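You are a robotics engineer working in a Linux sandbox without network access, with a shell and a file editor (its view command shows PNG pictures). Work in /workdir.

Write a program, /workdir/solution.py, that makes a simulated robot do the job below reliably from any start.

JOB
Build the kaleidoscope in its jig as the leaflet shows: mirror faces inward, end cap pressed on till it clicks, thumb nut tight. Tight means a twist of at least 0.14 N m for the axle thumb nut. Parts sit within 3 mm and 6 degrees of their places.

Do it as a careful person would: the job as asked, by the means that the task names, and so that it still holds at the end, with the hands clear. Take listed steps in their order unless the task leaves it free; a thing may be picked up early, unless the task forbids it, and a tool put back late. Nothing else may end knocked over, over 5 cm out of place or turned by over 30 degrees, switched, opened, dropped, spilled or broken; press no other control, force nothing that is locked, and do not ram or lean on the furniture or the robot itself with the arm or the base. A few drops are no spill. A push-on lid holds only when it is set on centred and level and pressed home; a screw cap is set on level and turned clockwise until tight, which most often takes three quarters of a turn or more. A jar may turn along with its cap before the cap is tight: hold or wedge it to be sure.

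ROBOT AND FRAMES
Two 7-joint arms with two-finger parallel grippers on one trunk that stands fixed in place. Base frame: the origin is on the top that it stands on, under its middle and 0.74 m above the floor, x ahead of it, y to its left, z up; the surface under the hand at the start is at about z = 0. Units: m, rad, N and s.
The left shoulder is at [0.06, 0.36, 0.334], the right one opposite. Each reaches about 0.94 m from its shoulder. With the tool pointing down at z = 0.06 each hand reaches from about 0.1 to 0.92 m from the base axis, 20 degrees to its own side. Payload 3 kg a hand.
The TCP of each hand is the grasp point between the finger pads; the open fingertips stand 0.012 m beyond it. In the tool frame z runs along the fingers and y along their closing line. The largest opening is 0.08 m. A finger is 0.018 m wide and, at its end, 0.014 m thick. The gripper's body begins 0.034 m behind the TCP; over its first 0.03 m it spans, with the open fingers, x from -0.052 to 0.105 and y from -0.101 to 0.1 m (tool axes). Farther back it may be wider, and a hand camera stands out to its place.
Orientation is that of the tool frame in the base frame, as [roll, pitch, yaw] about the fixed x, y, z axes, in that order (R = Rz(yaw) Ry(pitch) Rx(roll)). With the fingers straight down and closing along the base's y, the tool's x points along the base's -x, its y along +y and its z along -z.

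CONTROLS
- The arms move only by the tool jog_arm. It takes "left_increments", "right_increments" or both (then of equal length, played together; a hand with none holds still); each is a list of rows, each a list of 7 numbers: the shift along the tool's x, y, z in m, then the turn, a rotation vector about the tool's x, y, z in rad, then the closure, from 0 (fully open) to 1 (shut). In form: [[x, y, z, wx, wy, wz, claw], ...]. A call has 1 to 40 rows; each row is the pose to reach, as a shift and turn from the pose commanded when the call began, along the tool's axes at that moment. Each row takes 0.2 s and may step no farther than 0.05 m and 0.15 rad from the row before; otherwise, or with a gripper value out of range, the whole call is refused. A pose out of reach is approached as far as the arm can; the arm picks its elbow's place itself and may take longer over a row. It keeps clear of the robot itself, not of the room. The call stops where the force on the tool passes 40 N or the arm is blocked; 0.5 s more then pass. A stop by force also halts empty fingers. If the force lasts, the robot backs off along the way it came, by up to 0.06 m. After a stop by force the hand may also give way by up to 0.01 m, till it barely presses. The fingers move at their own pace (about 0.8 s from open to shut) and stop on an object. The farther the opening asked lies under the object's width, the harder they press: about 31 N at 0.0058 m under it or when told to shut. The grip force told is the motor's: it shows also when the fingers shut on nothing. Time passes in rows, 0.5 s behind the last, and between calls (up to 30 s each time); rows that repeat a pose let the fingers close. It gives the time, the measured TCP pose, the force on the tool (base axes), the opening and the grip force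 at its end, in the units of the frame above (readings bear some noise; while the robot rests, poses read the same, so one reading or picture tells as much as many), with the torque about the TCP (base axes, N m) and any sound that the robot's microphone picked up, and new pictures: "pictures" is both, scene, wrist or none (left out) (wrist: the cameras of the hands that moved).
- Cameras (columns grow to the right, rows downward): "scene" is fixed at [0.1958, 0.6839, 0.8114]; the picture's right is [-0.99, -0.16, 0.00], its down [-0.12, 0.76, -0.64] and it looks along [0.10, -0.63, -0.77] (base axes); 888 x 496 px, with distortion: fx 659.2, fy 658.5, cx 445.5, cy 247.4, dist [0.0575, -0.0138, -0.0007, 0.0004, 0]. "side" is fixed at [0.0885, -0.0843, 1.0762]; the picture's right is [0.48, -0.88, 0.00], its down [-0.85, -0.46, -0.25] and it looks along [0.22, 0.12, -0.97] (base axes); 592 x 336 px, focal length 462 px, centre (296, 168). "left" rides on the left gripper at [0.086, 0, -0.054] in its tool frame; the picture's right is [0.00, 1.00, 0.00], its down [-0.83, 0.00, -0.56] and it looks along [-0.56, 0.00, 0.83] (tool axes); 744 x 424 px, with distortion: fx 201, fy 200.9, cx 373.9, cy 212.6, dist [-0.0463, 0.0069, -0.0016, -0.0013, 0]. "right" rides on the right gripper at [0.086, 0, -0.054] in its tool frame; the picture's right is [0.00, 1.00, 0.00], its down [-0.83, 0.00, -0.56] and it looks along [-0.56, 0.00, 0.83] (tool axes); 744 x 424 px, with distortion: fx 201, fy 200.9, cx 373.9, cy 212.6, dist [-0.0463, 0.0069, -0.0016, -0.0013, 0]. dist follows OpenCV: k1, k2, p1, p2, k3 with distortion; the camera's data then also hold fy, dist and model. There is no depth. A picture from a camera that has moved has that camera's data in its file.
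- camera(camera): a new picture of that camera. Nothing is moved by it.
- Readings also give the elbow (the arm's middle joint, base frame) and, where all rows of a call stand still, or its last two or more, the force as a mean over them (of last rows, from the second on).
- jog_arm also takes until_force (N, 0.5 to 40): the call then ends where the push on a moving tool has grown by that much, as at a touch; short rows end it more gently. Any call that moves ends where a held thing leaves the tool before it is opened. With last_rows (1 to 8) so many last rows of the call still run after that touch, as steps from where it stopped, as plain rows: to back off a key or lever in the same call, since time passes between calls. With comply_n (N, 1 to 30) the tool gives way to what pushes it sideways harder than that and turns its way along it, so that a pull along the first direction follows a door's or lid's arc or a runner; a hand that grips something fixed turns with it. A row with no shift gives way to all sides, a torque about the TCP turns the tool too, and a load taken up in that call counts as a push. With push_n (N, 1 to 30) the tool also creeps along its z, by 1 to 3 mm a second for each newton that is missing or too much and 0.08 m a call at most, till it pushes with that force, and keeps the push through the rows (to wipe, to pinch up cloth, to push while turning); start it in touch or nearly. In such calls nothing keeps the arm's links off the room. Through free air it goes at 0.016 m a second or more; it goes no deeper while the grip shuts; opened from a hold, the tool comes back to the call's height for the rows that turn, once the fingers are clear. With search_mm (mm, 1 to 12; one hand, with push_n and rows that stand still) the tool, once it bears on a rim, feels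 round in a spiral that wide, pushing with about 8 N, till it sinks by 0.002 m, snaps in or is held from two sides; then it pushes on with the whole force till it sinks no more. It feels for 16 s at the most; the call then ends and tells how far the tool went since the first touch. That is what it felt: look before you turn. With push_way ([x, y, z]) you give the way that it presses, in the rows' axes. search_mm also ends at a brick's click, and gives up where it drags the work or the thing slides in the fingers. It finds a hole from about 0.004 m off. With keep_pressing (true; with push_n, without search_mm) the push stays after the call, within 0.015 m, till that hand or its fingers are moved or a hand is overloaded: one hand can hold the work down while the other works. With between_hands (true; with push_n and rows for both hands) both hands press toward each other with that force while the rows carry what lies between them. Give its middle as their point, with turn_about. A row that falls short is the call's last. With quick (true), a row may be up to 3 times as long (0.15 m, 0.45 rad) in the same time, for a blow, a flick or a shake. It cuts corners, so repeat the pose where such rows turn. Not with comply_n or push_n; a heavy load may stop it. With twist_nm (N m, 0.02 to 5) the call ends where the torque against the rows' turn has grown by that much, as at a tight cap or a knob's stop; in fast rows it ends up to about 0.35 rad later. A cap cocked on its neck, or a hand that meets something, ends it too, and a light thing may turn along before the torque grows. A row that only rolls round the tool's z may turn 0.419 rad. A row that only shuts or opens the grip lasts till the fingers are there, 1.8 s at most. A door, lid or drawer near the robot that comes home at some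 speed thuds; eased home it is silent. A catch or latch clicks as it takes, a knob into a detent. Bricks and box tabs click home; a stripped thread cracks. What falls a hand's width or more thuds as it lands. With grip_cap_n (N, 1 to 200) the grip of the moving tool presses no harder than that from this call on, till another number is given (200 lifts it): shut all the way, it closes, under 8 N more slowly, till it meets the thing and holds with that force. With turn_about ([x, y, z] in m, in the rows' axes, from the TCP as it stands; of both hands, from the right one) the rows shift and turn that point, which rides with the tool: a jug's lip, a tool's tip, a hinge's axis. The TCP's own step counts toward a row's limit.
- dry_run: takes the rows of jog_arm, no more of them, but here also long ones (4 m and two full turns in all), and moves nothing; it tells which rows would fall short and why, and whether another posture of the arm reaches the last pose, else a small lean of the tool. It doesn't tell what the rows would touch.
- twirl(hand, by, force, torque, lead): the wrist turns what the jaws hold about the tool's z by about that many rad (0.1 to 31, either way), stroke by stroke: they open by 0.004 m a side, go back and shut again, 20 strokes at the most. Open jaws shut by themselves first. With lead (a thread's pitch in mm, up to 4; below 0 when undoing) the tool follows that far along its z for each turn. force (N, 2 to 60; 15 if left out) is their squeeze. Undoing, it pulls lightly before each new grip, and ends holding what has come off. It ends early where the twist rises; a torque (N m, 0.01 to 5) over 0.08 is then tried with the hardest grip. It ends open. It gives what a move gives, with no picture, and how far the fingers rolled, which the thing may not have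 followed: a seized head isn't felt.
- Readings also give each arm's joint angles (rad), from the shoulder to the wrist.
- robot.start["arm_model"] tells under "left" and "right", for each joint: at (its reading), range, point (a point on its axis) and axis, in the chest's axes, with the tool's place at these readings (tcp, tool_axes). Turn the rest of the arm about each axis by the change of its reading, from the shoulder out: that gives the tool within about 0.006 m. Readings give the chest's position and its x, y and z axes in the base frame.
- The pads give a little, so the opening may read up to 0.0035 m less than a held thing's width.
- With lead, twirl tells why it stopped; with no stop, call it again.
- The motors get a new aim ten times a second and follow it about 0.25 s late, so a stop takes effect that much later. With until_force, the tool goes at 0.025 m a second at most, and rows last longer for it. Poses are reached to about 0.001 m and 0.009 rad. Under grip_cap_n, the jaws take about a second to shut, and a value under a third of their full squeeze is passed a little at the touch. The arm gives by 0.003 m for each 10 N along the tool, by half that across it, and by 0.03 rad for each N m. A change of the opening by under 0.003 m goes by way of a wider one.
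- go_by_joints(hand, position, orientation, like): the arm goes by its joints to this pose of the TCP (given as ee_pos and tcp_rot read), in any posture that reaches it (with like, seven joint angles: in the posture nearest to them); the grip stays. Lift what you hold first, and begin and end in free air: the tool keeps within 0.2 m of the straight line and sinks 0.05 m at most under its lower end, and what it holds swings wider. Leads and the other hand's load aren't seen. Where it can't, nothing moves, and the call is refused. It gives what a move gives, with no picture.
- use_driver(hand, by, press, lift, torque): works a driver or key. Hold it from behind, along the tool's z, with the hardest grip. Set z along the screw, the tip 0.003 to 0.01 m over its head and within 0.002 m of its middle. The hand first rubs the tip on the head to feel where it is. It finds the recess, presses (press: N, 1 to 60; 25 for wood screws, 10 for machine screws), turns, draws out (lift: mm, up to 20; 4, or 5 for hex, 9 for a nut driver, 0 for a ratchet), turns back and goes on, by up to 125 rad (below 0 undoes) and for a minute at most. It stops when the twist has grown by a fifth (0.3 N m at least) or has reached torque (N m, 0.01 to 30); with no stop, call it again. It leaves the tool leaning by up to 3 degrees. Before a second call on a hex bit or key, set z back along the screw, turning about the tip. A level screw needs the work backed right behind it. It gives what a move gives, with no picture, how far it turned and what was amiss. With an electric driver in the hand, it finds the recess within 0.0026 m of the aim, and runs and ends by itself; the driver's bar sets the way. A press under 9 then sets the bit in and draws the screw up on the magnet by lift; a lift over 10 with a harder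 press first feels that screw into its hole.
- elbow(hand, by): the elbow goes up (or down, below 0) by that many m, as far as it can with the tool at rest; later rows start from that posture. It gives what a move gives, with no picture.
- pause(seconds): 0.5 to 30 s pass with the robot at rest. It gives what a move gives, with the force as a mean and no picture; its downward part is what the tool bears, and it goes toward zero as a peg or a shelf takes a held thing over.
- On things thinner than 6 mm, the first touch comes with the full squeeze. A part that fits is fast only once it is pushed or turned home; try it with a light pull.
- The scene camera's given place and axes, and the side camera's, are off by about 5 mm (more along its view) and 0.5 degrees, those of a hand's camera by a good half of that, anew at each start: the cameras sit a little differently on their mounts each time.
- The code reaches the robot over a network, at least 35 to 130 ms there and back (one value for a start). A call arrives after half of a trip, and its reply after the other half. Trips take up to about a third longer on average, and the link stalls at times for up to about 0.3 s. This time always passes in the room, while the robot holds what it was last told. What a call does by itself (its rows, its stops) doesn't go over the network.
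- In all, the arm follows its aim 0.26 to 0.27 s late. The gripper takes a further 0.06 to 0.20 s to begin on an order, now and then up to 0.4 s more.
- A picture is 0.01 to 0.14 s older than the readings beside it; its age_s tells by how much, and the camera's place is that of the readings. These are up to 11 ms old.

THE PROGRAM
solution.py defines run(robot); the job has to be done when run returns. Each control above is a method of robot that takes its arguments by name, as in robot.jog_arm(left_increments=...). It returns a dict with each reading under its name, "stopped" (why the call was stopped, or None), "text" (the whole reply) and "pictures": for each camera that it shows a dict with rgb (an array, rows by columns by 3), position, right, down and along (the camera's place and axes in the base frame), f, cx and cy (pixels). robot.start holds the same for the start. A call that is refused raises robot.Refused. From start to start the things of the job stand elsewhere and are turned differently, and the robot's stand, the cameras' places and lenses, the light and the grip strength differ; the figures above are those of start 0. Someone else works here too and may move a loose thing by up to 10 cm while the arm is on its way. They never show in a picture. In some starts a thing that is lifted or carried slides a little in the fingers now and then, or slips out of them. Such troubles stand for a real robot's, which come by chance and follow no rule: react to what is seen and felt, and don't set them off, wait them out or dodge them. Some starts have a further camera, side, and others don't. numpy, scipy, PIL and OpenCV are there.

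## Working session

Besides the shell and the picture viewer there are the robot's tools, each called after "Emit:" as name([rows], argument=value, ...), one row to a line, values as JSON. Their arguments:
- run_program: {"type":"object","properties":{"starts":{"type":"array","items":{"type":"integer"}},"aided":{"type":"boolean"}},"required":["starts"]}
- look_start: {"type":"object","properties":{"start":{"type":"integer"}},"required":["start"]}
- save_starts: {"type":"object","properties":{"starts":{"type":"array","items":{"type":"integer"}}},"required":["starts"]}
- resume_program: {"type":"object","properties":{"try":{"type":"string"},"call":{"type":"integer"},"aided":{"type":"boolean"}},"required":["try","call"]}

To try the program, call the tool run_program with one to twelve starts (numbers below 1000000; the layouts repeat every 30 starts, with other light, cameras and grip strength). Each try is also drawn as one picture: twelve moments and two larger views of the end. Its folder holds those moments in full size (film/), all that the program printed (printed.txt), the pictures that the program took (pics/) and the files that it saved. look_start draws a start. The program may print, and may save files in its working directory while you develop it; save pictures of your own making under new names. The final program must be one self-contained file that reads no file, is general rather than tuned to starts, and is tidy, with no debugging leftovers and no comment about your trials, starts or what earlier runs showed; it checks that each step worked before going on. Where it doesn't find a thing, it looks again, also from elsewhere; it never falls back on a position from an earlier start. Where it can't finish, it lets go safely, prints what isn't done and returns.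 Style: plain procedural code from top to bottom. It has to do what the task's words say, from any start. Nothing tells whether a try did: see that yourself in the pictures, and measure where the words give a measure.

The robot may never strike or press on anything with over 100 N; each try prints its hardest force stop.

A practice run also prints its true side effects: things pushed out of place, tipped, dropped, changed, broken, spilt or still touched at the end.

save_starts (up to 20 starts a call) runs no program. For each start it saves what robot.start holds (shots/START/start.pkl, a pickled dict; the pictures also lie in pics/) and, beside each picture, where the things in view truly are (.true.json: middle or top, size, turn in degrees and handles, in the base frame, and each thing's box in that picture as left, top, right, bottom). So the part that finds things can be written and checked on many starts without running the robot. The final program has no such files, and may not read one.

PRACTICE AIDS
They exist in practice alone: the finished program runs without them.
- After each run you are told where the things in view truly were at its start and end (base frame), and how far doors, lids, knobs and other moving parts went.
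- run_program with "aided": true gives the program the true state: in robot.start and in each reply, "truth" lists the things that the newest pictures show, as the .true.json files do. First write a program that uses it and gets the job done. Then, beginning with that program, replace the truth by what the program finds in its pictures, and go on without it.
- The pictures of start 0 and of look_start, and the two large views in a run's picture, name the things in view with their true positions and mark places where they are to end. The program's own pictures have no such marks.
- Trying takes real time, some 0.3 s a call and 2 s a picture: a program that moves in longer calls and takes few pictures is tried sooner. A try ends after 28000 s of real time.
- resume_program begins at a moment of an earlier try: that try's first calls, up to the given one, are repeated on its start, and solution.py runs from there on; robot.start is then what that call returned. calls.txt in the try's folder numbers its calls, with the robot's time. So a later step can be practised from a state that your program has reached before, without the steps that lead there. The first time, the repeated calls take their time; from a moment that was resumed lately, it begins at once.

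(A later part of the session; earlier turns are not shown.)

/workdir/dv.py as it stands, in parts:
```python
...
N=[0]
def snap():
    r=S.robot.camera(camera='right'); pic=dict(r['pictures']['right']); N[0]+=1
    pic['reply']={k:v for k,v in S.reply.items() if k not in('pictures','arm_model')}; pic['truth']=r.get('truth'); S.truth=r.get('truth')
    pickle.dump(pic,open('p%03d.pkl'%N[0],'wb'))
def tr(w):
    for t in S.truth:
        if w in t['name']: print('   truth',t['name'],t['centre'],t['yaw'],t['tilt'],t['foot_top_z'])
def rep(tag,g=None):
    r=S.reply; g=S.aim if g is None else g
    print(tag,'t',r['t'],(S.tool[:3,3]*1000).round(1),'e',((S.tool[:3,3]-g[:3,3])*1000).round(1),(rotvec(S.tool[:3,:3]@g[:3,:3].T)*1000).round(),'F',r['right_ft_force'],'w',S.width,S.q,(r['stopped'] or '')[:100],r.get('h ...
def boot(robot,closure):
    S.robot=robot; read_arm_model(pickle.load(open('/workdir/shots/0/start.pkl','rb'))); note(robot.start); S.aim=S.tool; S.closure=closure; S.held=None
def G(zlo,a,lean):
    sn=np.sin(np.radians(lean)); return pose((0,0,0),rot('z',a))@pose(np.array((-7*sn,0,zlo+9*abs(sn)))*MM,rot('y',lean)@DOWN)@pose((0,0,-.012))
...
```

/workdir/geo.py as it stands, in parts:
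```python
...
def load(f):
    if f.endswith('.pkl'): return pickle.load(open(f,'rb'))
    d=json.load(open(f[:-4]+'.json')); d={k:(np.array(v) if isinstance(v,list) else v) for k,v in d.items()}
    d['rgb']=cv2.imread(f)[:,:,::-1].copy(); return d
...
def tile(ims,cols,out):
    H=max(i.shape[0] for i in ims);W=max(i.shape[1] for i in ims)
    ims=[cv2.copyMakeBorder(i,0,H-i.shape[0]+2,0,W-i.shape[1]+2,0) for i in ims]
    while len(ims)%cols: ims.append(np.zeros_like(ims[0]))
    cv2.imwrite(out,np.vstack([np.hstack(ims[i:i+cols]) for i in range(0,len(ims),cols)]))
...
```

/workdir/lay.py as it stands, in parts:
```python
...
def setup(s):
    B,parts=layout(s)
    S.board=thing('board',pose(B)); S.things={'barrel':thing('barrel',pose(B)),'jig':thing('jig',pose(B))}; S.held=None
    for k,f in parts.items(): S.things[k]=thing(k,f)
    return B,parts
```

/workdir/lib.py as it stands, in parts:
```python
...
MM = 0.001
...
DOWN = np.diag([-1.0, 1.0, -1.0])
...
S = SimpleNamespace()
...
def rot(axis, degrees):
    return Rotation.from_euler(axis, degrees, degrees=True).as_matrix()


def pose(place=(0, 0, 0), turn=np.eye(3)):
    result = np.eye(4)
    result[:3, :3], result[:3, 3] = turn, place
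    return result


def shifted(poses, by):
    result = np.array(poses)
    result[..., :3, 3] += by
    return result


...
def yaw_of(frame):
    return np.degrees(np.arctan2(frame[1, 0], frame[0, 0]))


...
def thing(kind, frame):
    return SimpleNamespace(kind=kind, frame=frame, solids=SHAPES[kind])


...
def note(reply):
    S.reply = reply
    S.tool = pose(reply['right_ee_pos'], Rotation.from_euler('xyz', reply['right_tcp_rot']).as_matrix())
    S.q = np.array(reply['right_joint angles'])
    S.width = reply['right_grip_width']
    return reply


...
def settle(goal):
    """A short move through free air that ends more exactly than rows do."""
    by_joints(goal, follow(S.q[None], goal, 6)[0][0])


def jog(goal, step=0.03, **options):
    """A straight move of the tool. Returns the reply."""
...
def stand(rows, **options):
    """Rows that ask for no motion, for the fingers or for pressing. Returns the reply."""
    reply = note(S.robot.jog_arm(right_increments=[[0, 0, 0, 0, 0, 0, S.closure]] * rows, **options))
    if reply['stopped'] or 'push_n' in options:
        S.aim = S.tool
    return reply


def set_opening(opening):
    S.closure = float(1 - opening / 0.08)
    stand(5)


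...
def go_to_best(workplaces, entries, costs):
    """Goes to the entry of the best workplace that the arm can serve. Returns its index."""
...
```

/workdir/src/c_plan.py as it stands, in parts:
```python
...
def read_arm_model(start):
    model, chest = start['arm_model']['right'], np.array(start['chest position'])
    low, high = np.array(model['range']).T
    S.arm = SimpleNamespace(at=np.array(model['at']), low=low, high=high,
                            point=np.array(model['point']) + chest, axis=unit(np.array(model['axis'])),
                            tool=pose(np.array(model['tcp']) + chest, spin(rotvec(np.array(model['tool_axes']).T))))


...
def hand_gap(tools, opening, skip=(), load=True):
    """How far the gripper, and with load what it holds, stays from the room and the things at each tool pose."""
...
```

Emit:
resume_program(try="021_start0", call=344, aided=true)

```text
start 0: the program ran to its end; ended at 618 s after 77 calls; force stops 0; side effects: ks nut is still touched; picture: runs/025_start0/film.png
truly, at the start (base frame, m): mirror strip middle [0.299, 0.2, 0.077], turned -90.0 degrees; mirror strip middle [0.299, 0.265, 0.077], turned -90.0 degrees; mirror strip middle [0.299, 0.33, 0.077], turned -90.0 degrees; red colour wheel middle [0.404, -0.181, 0.019], turned -122.0 degrees; green colour wheel middle [0.243, -0.295, 0.018], turned 57.0 degrees; black spacer middle [0.408, 0.086, 0.017], turned 41.0 degrees; brass end cap middle [0.352, 0.173, 0.024], turned -109.0 degrees; axle thumb nut middle [0.245, 0.033, 0.019], turned 123.0 degrees; kaleidoscope leaflet middle [0.622, 0.023, 0.133], turned -88.0 degrees; kaleidoscope barrel middle [0.317, 0.07, 0.106], turned -90.0 degrees; kaleidoscope work board middle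 [0.32, 0.07, 0.021], turned -90.0 degrees
truly, at the end (base frame, m): red colour wheel middle [0.343, 0.07, 0.158], turned -119.0 degrees; green colour wheel middle [0.343, 0.07, 0.182], turned 138.0 degrees; black spacer middle [0.343, 0.07, 0.17], turned 39.0 degrees; brass end cap middle [0.324, 0.063, 0.134], turned 32.0 degrees; axle thumb nut middle [0.343, 0.071, 0.209], turned 113.0 degrees; kaleidoscope barrel middle [0.317, 0.07, 0.106], turned -90.0 degrees; kaleidoscope work board middle [0.32, 0.07, 0.021], turned -90.0 degrees; kaleidoscope leaflet middle [0.622, 0.023, 0.133], turned -88.0 degrees; label middle [0.249, 0.8, 0.075], turned -90.0 degrees; label feeder middle [0.286, 0.8, 0.038], turned -90.0 degrees
6.4 [342.1  70.3 220.7] e [-0.1 -0.5 -0.3] [-3. -0.  0.] F [-0.4, -0.6, -1.1] w 0.0148 [ 0.829  0.056  0.162  2.314 -0.016  0.775 -0.045]  
settle t 587.3 [342.3  70.5 221.6] e [ 0.1 -0.3 -0.4] [-3. -0.  0.] F [-0.4, 0.4, -1.0] w 0.0148 [ 0.829  0.054  0.162  2.313 -0.014  0.777 -0.045]  
settle t 588.1 [343.4  70.1 221.2] e [0.  0.3 0.2] [-3. -0.  0.] F [0.0, 0.1, -1.9] w 0.0148 [ 0.827  0.056  0.161  2.313 -0.014  0.775 -0.047]  
settle t 589.0 [343.2  70.3 221.1] e [ 0.  -0.2  0.1] [-3. -0.  0.] F [0.3, 0.0, -1.1] w 0.0148 [ 0.827  0.056  0.161  2.313 -0.016  0.775 -0.047]  
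   truth green colour wheel [0.343, 0.07, 0.209] 138.0 0 [0.202, 0.216]
down t 591.6 [342.8  70.4 193.8] e [0. 0. 0.] [0. 0. 0.] F [-0.5, 0.7, 0.4] w 0.0148 [ 0.827  0.108  0.162  2.33  -0.03   0.707 -0.037] stopped in row 9 (right hand): the force on the tool changed by as much as was asked; the commanded  
   truth green colour wheel [0.343, 0.07, 0.182] 138.0 0 [0.175, 0.189]
   truth green colour wheel [0.343, 0.07, 0.182] 138.0 0 [0.175, 0.189]
   truth green colour wheel [0.343, 0.07, 0.182] 138.0 0 [0.175, 0.189]
entry t 602.3 [245.1  33.   87. ] e [0.1 0.  0. ] [1. 1. 0.] F [0.9, 0.6, 0.3] w 0.0418 [ 1.002  0.192  0.115  2.613 -0.063  0.339  0.478]  
9.934809684753418 [0.0273]
near t 603.9 [245.2  33.7  51.8] e [ 0.2  0.7 -0.2] [1. 1. 0.] F [0.5, 0.0, 0.6] w 0.0418 [ 1.019  0.305  0.089  2.592 -0.105  0.248  0.51 ]  
settle t 605.0 [245.3  33.6  38.8] e [ 0.3  0.6 -0.2] [1. 1. 0.] F [-0.3, 0.4, -0.1] w 0.0418 [ 1.028  0.347  0.077  2.58  -0.117  0.216  0.518]  
at t 606.7 [245.8  32.4  27.5] e [ 0.8 -0.6  0.5] [1. 1. 0.] F [0.4, 1.1, -0.5] w 0.0418 [ 1.035  0.384  0.066  2.573 -0.126  0.187  0.524]  
shut t 608.9 [245.8  32.4  27.4] e [ 0.8 -0.6  0.4] [1. 1. 0.] F [-0.5, 0.5, 0.4] w 0.024 [ 1.035  0.384  0.066  2.573 -0.126  0.187  0.524]  
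   truth axle thumb nut [0.246, 0.032, 0.019] 123.0 0 [0.012, 0.026]
lift t 610.7 [245.   32.8  86.9] e [ 0.  -0.2 -0.1] [1. 1. 0.] F [0.4, -0.4, -0.8] w 0.024 [ 0.99   0.19   0.127  2.613 -0.068  0.339  0.482]  
   truth axle thumb nut [0.245, 0.032, 0.079] 123.0 0 [0.072, 0.086]
entry t 616.9 [343.1  70.7 244.2] e [-0.1  0.2  0.2] [-2.  1. -0.] F [0.1, 0.4, 0.1] w 0.024 [ 0.866  0.017  0.124  2.292 -0.002  0.834  0.466]  
   truth axle thumb nut [0.343, 0.071, 0.236] 113.0 0 [0.229, 0.243]
settle t 618.0 [343.2  70.8 217.2] e [ 0.   0.3 -0.8] [-2.  1. -0.] F [0.2, -1.1, -0.6] w 0.024 [ 0.864  0.065  0.126  2.313 -0.009  0.768  0.473]
```

```bash
cd /workdir; cut -c1-250 runs/025_start0/printed.txt | head -50; tail -4 runs/025_start0/calls.txt
```

```text
entry t 545.1 [ 282.8 -312.7   76.4] e [-0.2  0.2 -0.2] [-1.  0. -0.] F [0.1, -0.6, 0.1] w 0.032 [-0.033  0.089  0.077  2.803  0.312  0.949 -0.333]  
5.696935415267944 [0.0429]
near t 546.7 [ 261.3 -304.7   50.5] e [-0.2  0.2  0.3] [-1.  0. -0.] F [-0.1, -0.6, -0.1] w 0.032 [-0.017  0.157  0.101  2.848  0.368  0.838 -0.361]  
settle t 547.8 [ 253.  -301.8   40.3] e [-0.5  0.1 -0.1] [ 0.  1. -1.] F [-0.6, -0.2, -0.3] w 0.032 [-0.012  0.19   0.112  2.861  0.393  0.792 -0.375]  
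at t 549.4 [ 246.6 -299.4   31.1] e [ 0.5 -0.3 -0.3] [-1.  0. -0.] F [0.0, -0.4, 0.6] w 0.032 [-0.009  0.223  0.124  2.869  0.417  0.75  -0.391]  
shut t 551.6 [ 246.6 -299.4   31.1] e [ 0.5 -0.3 -0.3] [-1.  0. -0.] F [0.0, -0.5, 0.9] w 0.0147 [-0.009  0.223  0.124  2.869  0.417  0.75  -0.391]  
lift t 553.3 [ 283.3 -313.5   75.9] e [ 0.3 -0.6 -0.7] [-1.  0. -0.] F [0.2, -0.1, -0.5] w 0.0147 [-0.033  0.091  0.073  2.801  0.311  0.949 -0.333]  
   truth green colour wheel [0.28, -0.31, 0.063] 57.0 17 [0.041, 0.085]
entry t 556.5 [ 402.9 -117.9   83.3] e [-0.1  0.1  0.5] [ 0.  1. -1.] F [1.1, 0.6, -0.5] w 0.0146 [ 0.464  0.44   0.168  2.161 -0.113  1.213  0.021]  
   truth green colour wheel [0.4, -0.12, 0.069] 98.0 0 [0.062, 0.077]
down t 559.5 [ 403.4 -118.3   33. ] e [ 0.4 -0.3  0.2] [ 0.  1. -1.] F [0.3, -0.2, 0.9] w 0.0146 [ 0.471  0.56   0.155  2.136 -0.136  1.122  0.037] stopped in row 4 (right hand): the force on the tool changed by as much as was asked; the commanded  
   truth green colour wheel [0.401, -0.121, 0.019] 98.0 0 [0.012, 0.026]
   truth green colour wheel [0.401, -0.121, 0.019] 98.0 0 [0.012, 0.026]
entry t 568.3 [ 400.8 -121.5   89.3] e [-0.2 -0.5 -0.7] [-3.  2.  1.] F [0.5, 0.5, 0.1] w 0.0316 [ 0.457  0.15   0.14   2.669 -0.068  0.33   0.311]  
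7.9586286544799805 [0.1073]
near t 569.9 [ 401.4 -120.6   54. ] e [ 0.4  0.4 -1. ] [-3.  2.  1.] F [0.4, 0.3, 0.3] w 0.0316 [ 0.482  0.269  0.103  2.646 -0.126  0.234  0.354]  
settle t 570.9 [ 401.  -121.    41.7] e [ 0.   0.  -0.3] [-3.  4.  1.] F [-1.3, 1.1, -0.6] w 0.0316 [ 0.494  0.311  0.089  2.637 -0.141  0.202  0.367]  
at t 572.6 [ 401.4 -121.    30.7] e [0.4 0.  0.7] [-3.  2.  1.] F [-0.6, 0.7, -0.8] w 0.0316 [ 0.506  0.349  0.073  2.627 -0.154  0.173  0.377]  
shut t 574.8 [ 401.5 -120.9   30.8] e [0.5 0.1 0.8] [-3.  2.  1.] F [0.1, -0.5, -0.2] w 0.0148 [ 0.506  0.349  0.073  2.627 -0.154  0.173  0.377]  
lift t 576.6 [ 402.3 -120.8   90.3] e [1.3 0.2 0.3] [-1. -1. -0.] F [0.6, 0.7, -0.3] w 0.0148 [ 0.45   0.148  0.147  2.667 -0.072  0.33   0.314]  
   truth green colour wheel [0.402, -0.121, 0.079] 98.0 0 [0.071, 0.086]
entry t 581.9 [343.2  70.5 253. ] e [0. 0. 0.] [-3. -0.  0.] F [-0.1, 0.1, -0.7] w 0.0148 [ 0.831  0.003  0.157  2.283 -0.003  0.857 -0.056]  
14.18532109260559
   truth green colour wheel [0.343, 0.07, 0.241] 138.0 0 [0.234, 0.248]
settle t 583.0 [343.3  70.7 221.4] e [0.1 0.2 0.4] [-2. -1.  0.] F [0.6, -0.1, -0.4] w 0.0148 [ 0.829  0.056  0.161  2.311 -0.016  0.775 -0.047]  
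settle t 583.9 [343.3  70.7 221.1] e [-0.4  0.2  0.1] [-3. -0.  0.] F [1.1, -0.4, -0.8] w 0.0148 [ 0.829  0.058  0.161  2.311 -0.016  0.777 -0.047]  
settle t 584.7 [343.3  70.7 221.1] e [-0.4 -0.3  0.1] [-3. -0.  0.] F [0.2, 0.0, 0.1] w 0.0148 [ 0.829  0.058  0.161  2.311 -0.016  0.777 -0.047]  
settle t 585.6 [343.3  70.7 221.1] e [0.1 0.2 0.1] [-3. -0.  0.] F [0.2, 0.2, -0.1] w 0.0148 [ 0.829  0.058  0.161  2.311 -0.016  0.777 -0.047]  
settle t 586.4 [342.1  70.3 220.7] e [-0.1 -0.5 -0.3] [-3. -0.  0.] F [-0.4, -0.6, -1.1] w 0.0148 [ 0.829  0.056  0.162  2.314 -0.016  0.775 -0.045]  
settle t 587.3 [342.3  70.5 221.6] e [ 0.1 -0.3 -0.4] [-3. -0.  0.] F [-0.4, 0.4, -1.0] w 0.0148 [ 0.829  0.054  0.162  2.313 -0.014  0.777 -0.045]  
settle t 588.1 [343.4  70.1 221.2] e [0.  0.3 0.2] [-3. -0.  0.] F [0.0, 0.1, -1.9] w 0.0148 [ 0.827  0.056  0.161  2.313 -0.014  0.775 -0.047]  
settle t 589.0 [343.2  70.3 221.1] e [ 0.  -0.2  0.1] [-3. -0.  0.] F [0.3, 0.0, -1.1] w 0.0148 [ 0.827  0.056  0.161  2.313 -0.016  0.775 -0.047]  
   truth green colour wheel [0.343, 0.07, 0.209] 138.0 0 [0.202, 0.216]
down t 591.6 [342.8  70.4 193.8] e [0. 0. 0.] [0. 0. 0.] F [-0.5, 0.7, 0.4] w 0.0148 [ 0.827  0.108  0.162  2.33  -0.03   0.707 -0.037] stopped in row 9 (right hand): the force on the tool changed by as much as was asked; the commanded  
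   truth green colour wheel [0.343, 0.07, 0.182] 138.0 0 [0.175, 0.189]
   truth green colour wheel [0.343, 0.07, 0.182] 138.0 0 [0.175, 0.189]
   truth green colour wheel [0.343, 0.07, 0.182] 138.0 0 [0.175, 0.189]
entry t 602.3 [245.1  33.   87. ] e [0.1 0.  0. ] [1. 1. 0.] F [0.9, 0.6, 0.3] w 0.0418 [ 1.002  0.192  0.115  2.613 -0.063  0.339  0.478]  
9.934809684753418 [0.0273]
near t 603.9 [245.2  33.7  51.8] e [ 0.2  0.7 -0.2] [1. 1. 0.] F [0.5, 0.0, 0.6] w 0.0418 [ 1.019  0.305  0.089  2.592 -0.105  0.248  0.51 ]  
settle t 605.0 [245.3  33.6  38.8] e [ 0.3  0.6 -0.2] [1. 1. 0.] F [-0.3, 0.4, -0.1] w 0.0418 [ 1.028  0.347  0.077  2.58  -0.117  0.216  0.518]  
at t 606.7 [245.8  32.4  27.5] e [ 0.8 -0.6  0.5] [1. 1. 0.] F [0.4, 1.1, -0.5] w 0.0418 [ 1.035  0.384  0.066  2.573 -0.126  0.187  0.524]  
shut t 608.9 [245.8  32.4  27.4] e [ 0.8 -0.6  0.4] [1. 1. 0.] F [-0.5, 0.5, 0.4] w 0.024 [ 1.035  0.384  0.066  2.573 -0.126  0.187  0.524]  
   truth axle thumb nut [0.246, 0.032, 0.019] 123.0 0 [0.012, 0.026]
lift t 610.7 [245.   32.8  86.9] e [ 0.  -0.2 -0.1] [1. 1. 0.] F [0.4, -0.4, -0.8] w 0.024 [ 0.99   0.19   0.127  2.613 -0.068  0.339  0.482]  
   truth axle thumb nut [0.245, 0.032, 0.079] 123.0 0 [0.072, 0.086]
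entry t 616.9 [343.1  70.7 244.2] e [-0.1  0.2  0.2] [-2.  1. -0.] F [0.1, 0.4, 0.1] w 0.024 [ 0.866  0.017  0.124  2.292 -0.002  0.834  0.466]  
   truth axle thumb nut [0.343, 0.071, 0.236] 113.0 0 [0.229, 0.243]
settle t 618.0 [343.2  70.8 217.2] e [ 0.   0.3 -0.8] [-2.  1. -0.] F [0.2, -1.1, -0.6] w 0.024 [ 0.864  0.065  0.126  2.313 -0.009  0.768  0.473]  
418 616.0 s go_by_joints
419 616.9 s go_by_joints
420 617.0 s camera
421 618.0 s go_by_joints
```

```bash
cd /workdir; cat > solution.py <<'EOF'
import sys
sys.path.insert(0,'/workdir')
from dv import *
def tw(**k):
    r=note(S.robot.twirl(hand='right',**k)); S.aim=S.tool; rep('twirl'); print('   ',{a:b for a,b in r.items() if not a.startswith(('left_','right_','chest')) and a not in('text','truth','pictures')}); snap(); tr('nut'); tr('barrel')
def run(robot):
    boot(robot,1.)
    S.board=thing('board',pose((.32,.07,0))); S.things={'barrel':thing('barrel',pose((.32,.07,0)))}
    jog(shifted(S.aim,(0,0,-.016)),step=.002,until_force=3); rep('down'); snap(); tr('nut')
    tw(by=6.28,force=15,torque=.2,lead=.8)
    tw(by=12.56,force=15,torque=.2,lead=.8)
    tw(by=25,force=15,torque=.2,lead=.8)
EOF
```

```text
(no output)
```

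Emit:
resume_program(try="025_start0", call=421, aided=true)

```text
start 0: the program ran to its end; ended at 762 s after 8 calls; force stops 0; side effects: none; picture: runs/026_start0/film.png
truly, at the start (base frame, m): mirror strip middle [0.299, 0.2, 0.077], turned -90.0 degrees; mirror strip middle [0.299, 0.265, 0.077], turned -90.0 degrees; mirror strip middle [0.299, 0.33, 0.077], turned -90.0 degrees; red colour wheel middle [0.404, -0.181, 0.019], turned -122.0 degrees; green colour wheel middle [0.243, -0.295, 0.018], turned 57.0 degrees; black spacer middle [0.408, 0.086, 0.017], turned 41.0 degrees; brass end cap middle [0.352, 0.173, 0.024], turned -109.0 degrees; axle thumb nut middle [0.245, 0.033, 0.019], turned 123.0 degrees; kaleidoscope leaflet middle [0.622, 0.023, 0.133], turned -88.0 degrees; kaleidoscope barrel middle [0.317, 0.07, 0.106], turned -90.0 degrees; kaleidoscope work board middle [0.32, 0.07, 0.021], turned -90.0 degrees
truly, at the end (base frame, m): red colour wheel middle [0.343, 0.07, 0.158], turned -120.0 degrees; green colour wheel middle [0.343, 0.07, 0.182], turned 136.0 degrees; black spacer middle [0.343, 0.07, 0.17], turned 37.0 degrees; brass end cap middle [0.324, 0.063, 0.134], turned 31.0 degrees; axle thumb nut middle [0.343, 0.07, 0.197], turned -141.0 degrees; kaleidoscope barrel middle [0.317, 0.07, 0.106], turned -91.0 degrees; kaleidoscope work board middle [0.32, 0.07, 0.021], turned -90.0 degrees; kaleidoscope leaflet middle [0.622, 0.023, 0.133], turned -88.0 degrees; label middle [0.249, 0.8, 0.075], turned -90.0 degrees; label feeder middle [0.286, 0.8, 0.038], turned -90.0 degrees
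down t 620.0 [343.2  70.5 209.5] e [0. 0. 0.] [0. 0. 0.] F [1.7, 0.3, -0.2] w 0.0241 [ 0.862  0.077  0.126  2.32  -0.014  0.745  0.473] stopped in row 6 (right hand): the force on the tool changed by as much as was asked; the commanded  
   truth axle thumb nut [0.343, 0.07, 0.201] 112.0 0 [0.194, 0.208]
twirl t 647.9 [342.1  68.9 209. ] e [0. 0. 0.] [0. 0. 0.] F [-0.4, 0.4, 0.3] w 0.0381 [ 0.714  0.073  0.276  2.33  -0.035  0.737  0.482]  
    {'stopped': None, 't': 647.9, 'fingers rolled': 6.283, 'strokes': 3}
   truth axle thumb nut [0.343, 0.07, 0.201] 113.0 0 [0.194, 0.208]
   truth kaleidoscope barrel [0.317, 0.07, 0.106] -90.0 0 [0.012, 0.201]
twirl t 699.0 [342.6  69.  208.8] e [0. 0. 0.] [0. 0. 0.] F [0.0, -0.5, -0.7] w 0.0382 [ 0.583  0.075  0.408  2.337 -0.059  0.723  0.497]  
    {'stopped': None, 't': 699.0, 'fingers rolled': 12.566, 'strokes': 5}
   truth axle thumb nut [0.343, 0.07, 0.199] 114.0 0 [0.192, 0.206]
   truth kaleidoscope barrel [0.317, 0.07, 0.106] -90.0 0 [0.012, 0.201]
twirl t 761.3 [342.9  69.8 207.4] e [0. 0. 0.] [0. 0. 0.] F [0.4, 0.0, 0.6] w 0.038 [ 0.593  0.082  0.401  2.328 -0.082  0.735  1.745]  
    {'stopped': None, 't': 761.3, 'fingers rolled': 16.93, 'strokes': 6}
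   truth axle thumb nut [0.343, 0.07, 0.197] -141.0 0 [0.19, 0.204]
   truth kaleidoscope barrel [0.317, 0.07, 0.106] -91.0 0 [0.012, 0.201]
```

```bash
cd /workdir; python - <<'EOF'
import pickle
for i in (2,3,4):
    p=pickle.load(open(f'runs/026_start0/p00{i}.pkl','rb')); print({k:v for k,v in p['reply'].items() if not k.startswith(('left_','chest')) and k!='truth'}['text'].split('right_ee_pos')[0][-400:], p['reply']['text'][-500:]); print('=====')
from geo import *
ims=[cv2.resize(load(f)['rgb'][170:380,220:520,::-1],None,fx=2.5,fy=2.5,interpolation=cv2.INTER_CUBIC) for f in ['runs/025_start0/p022.pkl','runs/025_start0/p024.pkl','runs/026_start0/p001.pkl','runs/026_start0/p004.pkl']]
tile(ims,2,'v/a.png')
EOF
ls runs/025_start0/*.pkl | tail -3
```

```text
t: 647.9
left_ee_pos: [0.2986, 0.683, 0.4189]
left_tcp_rot: [-3.141, 0.002, 3.14]
left_ft_force: [1.0, -0.4, -0.8]
left_mean force: [-0.01, -0.24, 0.2]
left_moment: [0.0, 0.01, 0.02]
left_grip_width: 0.08
left_finger_force: 0.0
left_joint angles: [-0.339, -0.574, -0.487, 2.337, -0.264, 1.33, -0.695]
left_elbow: [-0.0539, 0.3593, 0.6413]
 0539, 0.3593, 0.6413]
right_ee_pos: [0.3421, 0.0689, 0.209]
right_tcp_rot: [-3.141, 0.005, -2.609]
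right_ft_force: [-0.4, 0.4, 0.3]
right_mean force: [-0.19, -0.07, 0.1]
right_moment: [-0.02, 0.01, 0.02]
right_grip_width: 0.0381
right_finger_force: 0.2
right_joint angles: [0.714, 0.073, 0.276, 2.33, -0.035, 0.737, 0.482]
right_elbow: [0.1219, -0.2757, 0.6439]
chest position: [-0.0001, 0.0001, 0.3338]
chest axes: [[1.0, 0.0, 0.0], [0.0, 1.0, 0.0], [0.0, 0.0, 1.0]]
fingers rolled: 6.283
strokes: 3
=====
t: 699.0
left_ee_pos: [0.2986, 0.6831, 0.4189]
left_tcp_rot: [3.14, 0.002, 3.14]
left_ft_force: [-0.4, 0.1, -0.6]
left_mean force: [0.04, 0.08, 0.01]
left_moment: [0.01, 0.02, 0.0]
left_grip_width: 0.08
left_finger_force: 0.0
left_joint angles: [-0.339, -0.574, -0.487, 2.337, -0.264, 1.33, -0.695]
left_elbow: [-0.0539, 0.3593, 0.6413]
 39, 0.3593, 0.6413]
right_ee_pos: [0.3426, 0.069, 0.2088]
right_tcp_rot: [-3.14, 0.018, -2.606]
right_ft_force: [0.0, -0.5, -0.7]
right_mean force: [0.16, 0.35, -0.04]
right_moment: [-0.01, -0.01, 0.02]
right_grip_width: 0.0382
right_finger_force: 0.1
right_joint angles: [0.583, 0.075, 0.408, 2.337, -0.059, 0.723, 0.497]
right_elbow: [0.1226, -0.2763, 0.645]
chest position: [-0.0001, 0.0001, 0.3338]
chest axes: [[1.0, 0.0, 0.0], [0.0, 1.0, 0.0], [0.0, 0.0, 1.0]]
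fingers rolled: 12.566
strokes: 5
=====
t: 761.3
left_ee_pos: [0.2986, 0.6831, 0.4189]
left_tcp_rot: [3.14, 0.002, 3.14]
left_ft_force: [-0.1, 0.2, -0.3]
left_mean force: [0.05, -0.08, 0.03]
left_moment: [-0.03, -0.02, -0.01]
left_grip_width: 0.08
left_finger_force: 0.1
left_joint angles: [-0.339, -0.574, -0.487, 2.337, -0.264, 1.33, -0.695]
left_elbow: [-0.0539, 0.3593, 0.6413]
 0539, 0.3593, 0.6413]
right_ee_pos: [0.3429, 0.0698, 0.2074]
right_tcp_rot: [3.135, 0.021, 2.449]
right_ft_force: [0.4, 0.0, 0.6]
right_mean force: [-0.01, -0.15, 0.08]
right_moment: [-0.01, 0.03, -0.03]
right_grip_width: 0.038
right_finger_force: 0.1
right_joint angles: [0.593, 0.082, 0.401, 2.328, -0.082, 0.735, 1.745]
right_elbow: [0.1241, -0.2767, 0.6421]
chest position: [-0.0001, 0.0001, 0.3338]
chest axes: [[1.0, 0.0, 0.0], [0.0, 1.0, 0.0], [0.0, 0.0, 1.0]]
fingers rolled: 16.93
strokes: 6
=====
runs/025_start0/p022.pkl
runs/025_start0/p023.pkl
runs/025_start0/p024.pkl
```

View /workdir/v/a.png

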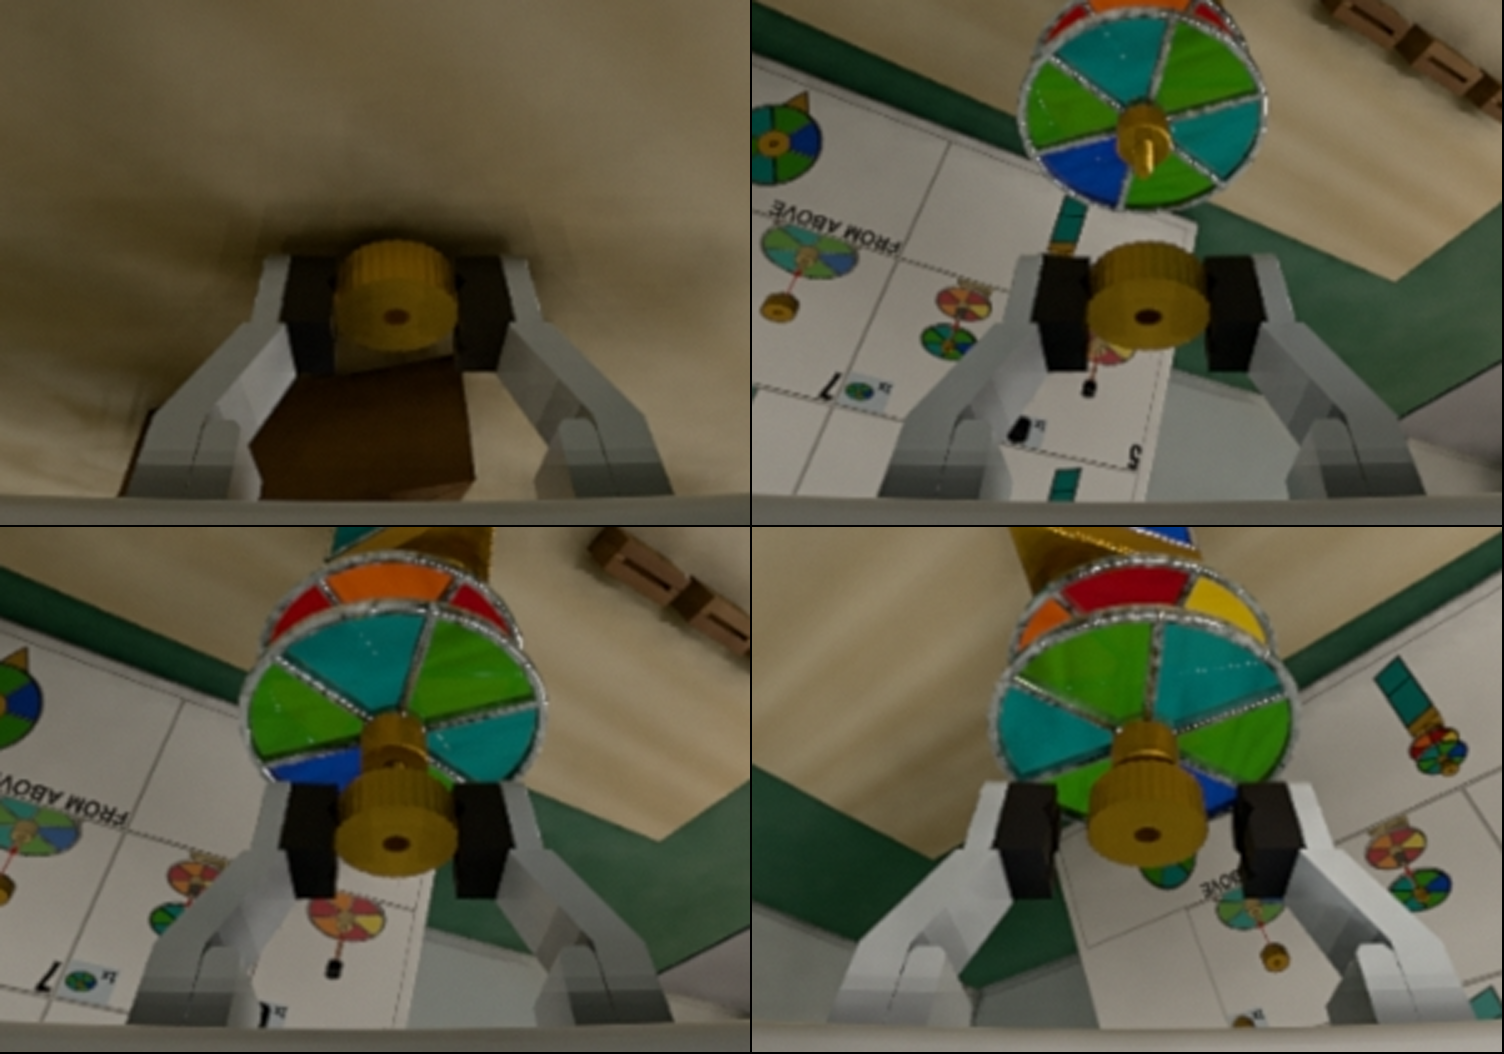

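```bash
cd /workdir; tail -4 runs/026_start0/calls.txt; cat > solution.py <<'EOF'
import sys
sys.path.insert(0,'/workdir')
from dv import *
def tw(**k):
    r=note(S.robot.twirl(hand='right',**k)); S.aim=S.tool; rep('twirl'); print('   ',{a:b for a,b in r.items() if not a.startswith(('left_','right_','chest')) and a not in('text','truth','pictures')},r['right_moment']); snap(); tr('nut'); tr('barrel')
def run(robot):
    boot(robot,.5)
    S.board=thing('board',pose((.32,.07,0))); S.things={'barrel':thing('barrel',pose((.32,.07,0)))}
    settle(pose((.3432,.0705,.205),rot('z',210)@DOWN)); rep('settle')
    tw(by=12.56,force=15,torque=.2,lead=.8)
    tw(by=3,force=15,torque=.2,lead=.8)
    set_opening(0); rep('shut')
    for k in range(6):
        jog(S.aim@pose((0,0,0),rot('z',1.5))); rep('turn'); r=stand(4); print(r['right_moment'],r['right_mean force']); snap(); tr('nut'); tr('barrel')
EOF
```

```text
426 699.0 s twirl
427 699.1 s camera
428 761.3 s twirl
429 761.5 s camera
```

Emit:
resume_program(try="026_start0", call=428, aided=true)

```text
start 0: the program crashed; ended at 764 s after 1 calls; force stops 1, the hardest at 53 N; side effects: ks green is still touched; ks nut is still touched; picture: runs/027_start0/film.png
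truly, at the start (base frame, m): mirror strip middle [0.299, 0.2, 0.077], turned -90.0 degrees; mirror strip middle [0.299, 0.265, 0.077], turned -90.0 degrees; mirror strip middle [0.299, 0.33, 0.077], turned -90.0 degrees; red colour wheel middle [0.404, -0.181, 0.019], turned -122.0 degrees; green colour wheel middle [0.243, -0.295, 0.018], turned 57.0 degrees; black spacer middle [0.408, 0.086, 0.017], turned 41.0 degrees; brass end cap middle [0.352, 0.173, 0.024], turned -109.0 degrees; axle thumb nut middle [0.245, 0.033, 0.019], turned 123.0 degrees; kaleidoscope leaflet middle [0.622, 0.023, 0.133], turned -88.0 degrees; kaleidoscope barrel middle [0.317, 0.07, 0.106], turned -90.0 degrees; kaleidoscope work board middle [0.32, 0.07, 0.021], turned -90.0 degrees
truly, at the end (base frame, m): red colour wheel middle [0.341, 0.066, 0.159], turned -115.0 degrees; green colour wheel middle [0.34, 0.065, 0.183], turned 155.0 degrees; brass end cap middle [0.322, 0.059, 0.135], turned 31.0 degrees; axle thumb nut middle [0.34, 0.064, 0.198], turned -138.0 degrees; kaleidoscope barrel middle [0.316, 0.067, 0.107], turned -90.0 degrees; kaleidoscope work board middle [0.32, 0.07, 0.021], turned -90.0 degrees; kaleidoscope leaflet middle [0.622, 0.023, 0.133], turned -88.0 degrees; label middle [0.249, 0.8, 0.075], turned -90.0 degrees; label feeder middle [0.286, 0.8, 0.038], turned -90.0 degrees
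Traceback (most recent call last):
  File "solution.py", line 9, in run
    settle(pose((.3432,.0705,.205),rot('z',210)@DOWN)); rep('settle')
    ~~~~~~^^^^^^^^^^^^^^^^^^^^^^^^^^^^^^^^^^^^^^^^^^^^
  File "/workdir/lib.py", line 346, in settle
    by_joints(goal, follow(S.q[None], goal, 6)[0][0])
    ~~~~~~~~~^^^^^^^^^^^^^^^^^^^^^^^^^^^^^^^^^^^^^^^^
  File "/workdir/lib.py", line 341, in by_joints
    raise Setback('the arm was stopped on its way: ' + reply['stopped'])
lib.Setback: the arm was stopped on its way: stopped (right hand): the force on the tool passed its limit at 53 N (the readings are from after the stop); the commanded pose is now the measured one
```

```bash
cd /workdir; cut -c1-450 runs/027_start0/printed.txt | head -14
```

```text
Traceback (most recent call last):
  File "solution.py", line 9, in run
    settle(pose((.3432,.0705,.205),rot('z',210)@DOWN)); rep('settle')
    ~~~~~~^^^^^^^^^^^^^^^^^^^^^^^^^^^^^^^^^^^^^^^^^^^^
  File "/workdir/lib.py", line 346, in settle
    by_joints(goal, follow(S.q[None], goal, 6)[0][0])
    ~~~~~~~~~^^^^^^^^^^^^^^^^^^^^^^^^^^^^^^^^^^^^^^^^
  File "/workdir/lib.py", line 341, in by_joints
    raise Setback('the arm was stopped on its way: ' + reply['stopped'])
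lib.Setback: the arm was stopped on its way: stopped (right hand): the force on the tool passed its limit at 53 N (the readings are from after the stop); the commanded pose is now the measured one
```

```bash
cd /workdir; python - <<'EOF'
s=open('solution.py').read()
s=s.replace("settle(pose((.3432,.0705,.205),rot('z',210)@DOWN)); rep('settle')","g=pose((.3432,.0705,.205),rot('z',yaw_of(S.tool)+180)@DOWN); jog(g); rep('jog'); settle(g); rep('settle')")
open('solution.py','w').write(s)
EOF
```

```text
(no output)
```

Emit:
resume_program(try="026_start0", call=428, aided=true)

```text
start 0: the program ran to its end; ended at 860 s after 25 calls; force stops 0; side effects: ks nut is still touched; picture: runs/028_start0/film.png
truly, at the start (base frame, m): mirror strip middle [0.299, 0.2, 0.077], turned -90.0 degrees; mirror strip middle [0.299, 0.265, 0.077], turned -90.0 degrees; mirror strip middle [0.299, 0.33, 0.077], turned -90.0 degrees; red colour wheel middle [0.404, -0.181, 0.019], turned -122.0 degrees; green colour wheel middle [0.243, -0.295, 0.018], turned 57.0 degrees; black spacer middle [0.408, 0.086, 0.017], turned 41.0 degrees; brass end cap middle [0.352, 0.173, 0.024], turned -109.0 degrees; axle thumb nut middle [0.245, 0.033, 0.019], turned 123.0 degrees; kaleidoscope leaflet middle [0.622, 0.023, 0.133], turned -88.0 degrees; kaleidoscope barrel middle [0.317, 0.07, 0.106], turned -90.0 degrees; kaleidoscope work board middle [0.32, 0.07, 0.021], turned -90.0 degrees
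truly, at the end (base frame, m): red colour wheel middle [0.343, 0.07, 0.158], turned -119.0 degrees; green colour wheel middle [0.343, 0.07, 0.182], turned 137.0 degrees; brass end cap middle [0.324, 0.063, 0.134], turned 30.0 degrees; axle thumb nut middle [0.343, 0.07, 0.197], turned 111.0 degrees; kaleidoscope barrel middle [0.317, 0.07, 0.106], turned -91.0 degrees; kaleidoscope work board middle [0.32, 0.07, 0.021], turned -90.0 degrees; kaleidoscope leaflet middle [0.622, 0.023, 0.133], turned -88.0 degrees; label middle [0.249, 0.8, 0.075], turned -90.0 degrees; label feeder middle [0.286, 0.8, 0.038], turned -90.0 degrees
0.07, 0.106] -90.0 0 [0.012, 0.201]
twirl t 840.7 [343.   69.  203.7] e [0. 0. 0.] [0. 0. 0.] F [0.1, -0.7, -0.4] w 0.0379 [ 0.482  0.091  0.506  2.337 -0.058  0.716 -0.147]  
    {'stopped': None, 't': 840.7, 'fingers rolled': 3.002, 'strokes': 3} [0.0, 0.0, 0.0]
   truth axle thumb nut [0.343, 0.07, 0.197] 111.0 0 [0.19, 0.204]
   truth kaleidoscope barrel [0.317, 0.07, 0.106] -91.0 0 [0.012, 0.201]
shut t 842.9 [343.   69.  203.7] e [0. 0. 0.] [0. 0. 0.] F [-0.1, 0.7, -0.2] w 0.0237 [ 0.482  0.091  0.506  2.337 -0.058  0.716 -0.147]  
turn t 844.1 [342.9  69.  203.7] e [-0.1  0.   0. ] [-1. -2.  4.] F [-0.6, 0.7, 0.4] w 0.0237 [ 0.483  0.091  0.504  2.337 -0.059  0.714 -0.12 ]  
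[-0.04, 0.01, 0.16] [-0.51, 0.04, 0.27]
   truth axle thumb nut [0.343, 0.07, 0.197] 111.0 0 [0.19, 0.204]
   truth kaleidoscope barrel [0.317, 0.07, 0.106] -91.0 0 [0.012, 0.201]
turn t 847.0 [342.9  69.1 203.8] e [-0.1  0.1  0.1] [-1. -2. 11.] F [1.0, -0.2, 0.6] w 0.0237 [ 0.483  0.089  0.503  2.337 -0.061  0.714 -0.099]  
[-0.03, -0.06, 0.24] [-0.1, 0.37, 0.06]
   truth axle thumb nut [0.343, 0.07, 0.197] 111.0 0 [0.19, 0.204]
   truth kaleidoscope barrel [0.317, 0.07, 0.106] -91.0 0 [0.012, 0.201]
turn t 849.9 [343.   69.3 203.8] e [0.  0.3 0.1] [-3.  4. 11.] F [0.0, -0.8, 0.3] w 0.0237 [ 0.485  0.093  0.501  2.334 -0.056  0.723 -0.079]  
[-0.02, -0.06, 0.31] [0.34, 0.54, 0.6]
   truth axle thumb nut [0.343, 0.07, 0.197] 111.0 0 [0.19, 0.204]
   truth kaleidoscope barrel [0.317, 0.07, 0.106] -91.0 0 [0.012, 0.201]
turn t 852.7 [342.6  69.  203.9] e [-0.4  0.   0.2] [-3.  0.  7.] F [2.7, 0.2, 0.0] w 0.0238 [ 0.487  0.091  0.501  2.335 -0.058  0.719 -0.047]  
[-0.02, -0.05, 0.33] [2.74, 0.0, 0.15]
   truth axle thumb nut [0.343, 0.07, 0.197] 111.0 0 [0.19, 0.204]
   truth kaleidoscope barrel [0.317, 0.07, 0.106] -91.0 0 [0.012, 0.201]
turn t 855.6 [342.4  68.7 203.9] e [-0.6 -0.3  0.2] [ 5. -1.  7.] F [1.7, -0.1, -0.7] w 0.0237 [ 0.487  0.087  0.499  2.34  -0.052  0.71  -0.024]  
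[-0.03, -0.05, 0.25] [1.46, 0.15, 0.0]
   truth axle thumb nut [0.343, 0.07, 0.197] 111.0 0 [0.19, 0.204]
   truth kaleidoscope barrel [0.317, 0.07, 0.106] -91.0 0 [0.012, 0.201]
turn t 858.5 [342.5  68.8 203.8] e [-0.5 -0.2  0.1] [ 4. -2.  6.] F [1.8, -0.7, -0.2] w 0.0238 [ 0.489  0.087  0.497  2.34  -0.056  0.709  0.007]  
[0.0, -0.04, 0.31] [0.11, -0.26, 0.17]
   truth axle thumb nut [0.343, 0.07, 0.197] 111.0 0 [0.19, 0.204]
   truth kaleidoscope barrel [0.317, 0.07, 0.106] -91.0 0 [0.012, 0.201]
```

```bash
cd /workdir; cut -c1-450 runs/028_start0/printed.txt | head -14
```

```text
jog t 762.6 [343.   70.3 204.8] e [-0.2 -0.2 -0.2] [ 2.  3. -1.] F [-0.5, 0.8, -0.1] w 0.0402 [ 0.586  0.091  0.401  2.325 -0.047  0.733  1.716]  
settle t 763.5 [343.   70.4 204.9] e [-0.2 -0.1 -0.1] [ 2.  3. -1.] F [0.4, 0.3, -1.3] w 0.0402 [ 0.586  0.091  0.401  2.325 -0.049  0.733  1.716]  
twirl t 822.4 [343.1  69.3 203.8] e [0. 0. 0.] [0. 0. 0.] F [0.3, 0.0, 0.3] w 0.0379 [ 0.428  0.096  0.559  2.334 -0.063  0.721 -1.051] the twist at the wrist rose to the torque asked for 
    {'stopped': 'the twist at the wrist rose to the torque asked for', 't': 822.4, 'fingers rolled': 7.697, 'strokes': 6} [0.0, -0.05, 0.02]
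   truth axle thumb nut [0.343, 0.071, 0.197] 112.0 0 [0.19, 0.204]
   truth kaleidoscope barrel [0.317, 0.07, 0.106] -90.0 0 [0.012, 0.201]
twirl t 840.7 [343.   69.  203.7] e [0. 0. 0.] [0. 0. 0.] F [0.1, -0.7, -0.4] w 0.0379 [ 0.482  0.091  0.506  2.337 -0.058  0.716 -0.147]  
    {'stopped': None, 't': 840.7, 'fingers rolled': 3.002, 'strokes': 3} [0.0, 0.0, 0.0]
   truth axle thumb nut [0.343, 0.07, 0.197] 111.0 0 [0.19, 0.204]
   truth kaleidoscope barrel [0.317, 0.07, 0.106] -91.0 0 [0.012, 0.201]
shut t 842.9 [343.   69.  203.7] e [0. 0. 0.] [0. 0. 0.] F [-0.1, 0.7, -0.2] w 0.0237 [ 0.482  0.091  0.506  2.337 -0.058  0.716 -0.147]  
turn t 844.1 [342.9  69.  203.7] e [-0.1  0.   0. ] [-1. -2.  4.] F [-0.6, 0.7, 0.4] w 0.0237 [ 0.483  0.091  0.504  2.337 -0.059  0.714 -0.12 ]  
[-0.04, 0.01, 0.16] [-0.51, 0.04, 0.27]
   truth axle thumb nut [0.343, 0.07, 0.197] 111.0 0 [0.19, 0.204]
```

```bash
cd /workdir; cat >> dv.py <<'EOF'
CAM=np.array([.086,0,-.054])
def camposes(eyes,yaws,leans):
    out=[]
    for e in eyes:
        for a in yaws:
            for l in leans:
                R=rot('z',a)@rot('y',l)@DOWN; out.append(pose(np.array(e)-R@CAM,R))
    return np.array(out)
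def visit(W,cost=None,margin=.015):
    cost=np.zeros(len(W)) if cost is None else np.array(cost,float)
    ok=hand_gap(W,S.width)>margin
    if not ok.any(): print('none'); return False
    try: go_to_best(W[ok],W[ok],cost[ok])
    except Setback as e: print('setback',e); return False
    rep('visit'); snap(); return True
EOF
cat > solution.py <<'EOF'
import sys
sys.path.insert(0,'/workdir')
from dv import *
import lay,os,re
def run(robot):
    S.robot=robot; read_arm_model(robot.start); note(robot.start); S.aim=S.tool; S.closure=0.; S.held=None
    s=int(re.search(r'start(\d+)',os.getcwd()).group(1))
    t=time.time()
    r=robot.go_by_joints(hand='left',position=[.25,.68,.42],orientation=[np.pi,0,np.pi],like=[1.,-.35,0,2.25,0,1.25,1.]); print(r['left_joint angles'],r['left_elbow'],r['stopped'])
    S.board=thing('board',pose((.32,.07,0))); S.things={}
    visit(camposes([(.35,-.05,.47)],[0],[34]))
    B,parts=lay.setup(s)
    for k in range(3):
        S.things['m%d'%k]=thing('mirror',pose(B+(-.021,.13+.065*k,.138))); S.things['h%d'%k]=thing('holder',pose(B+(-.021,.13+.065*k,0)))
    visit(camposes([B+(0,-.22,.34)],[60,90,30,0],[34]),[0,.3,.3,.6])
    visit(camposes([B+(.06,-.16,.36)],[180,160,140],[20]),[0,.3,.6])
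    visit(camposes([B+(.02,.15,.37)],[200,220,180],[30]),[0,.3,.6])
    for a in (180,90,0):
        visit(np.array([pose(B+(0,0,.24),rot('z',a)@DOWN)]))
    for a in (40,140):
        visit(np.array([pose(B+(0,0,.12),rot('z',a))@pose((.06,0,.06),rot('y',34)@DOWN)]),margin=.008)
    for k in (0,2):
        visit(np.array([pose(B+(-.021,.13+.065*k,.138),rot('y',20)@rot('z',180)@DOWN)@pose((0,0,-.04))]),margin=.005)
    Z={'cap':(18.7,26),'red wheel':(6,15.5),'green wheel':(6,15.5),'spacer':(1.5,14),'nut':(1.5,25)}
    for kind,f in parts.items():
        zlo,dia=Z[kind]; set_opening(dia*MM+.02)
        c=[(a,l) for l in (0,20,-20,30,38,45) for a in range(0,360,20)]
        W=np.array([f@G(zlo,a,l) for a,l in c]); cost=np.array([abs(l)/20 for a,l in c]); E=W@pose((0,0,-.07)); W=W@pose((0,0,-.025))
        ok=np.minimum(hand_gap(W,S.width),hand_gap(E,S.width))>.003
        try:
            i=go_to_best(W[ok],E[ok],cost[ok]); print(kind,np.array(c)[ok][i],N[0]+1); snap(); jog(W[ok][i],until_force=5); snap(); jog(E[ok][i])
        except Exception as e: print(kind,'failed',e)
    print('real',time.time()-t)
EOF
```

```text
(no output)
```

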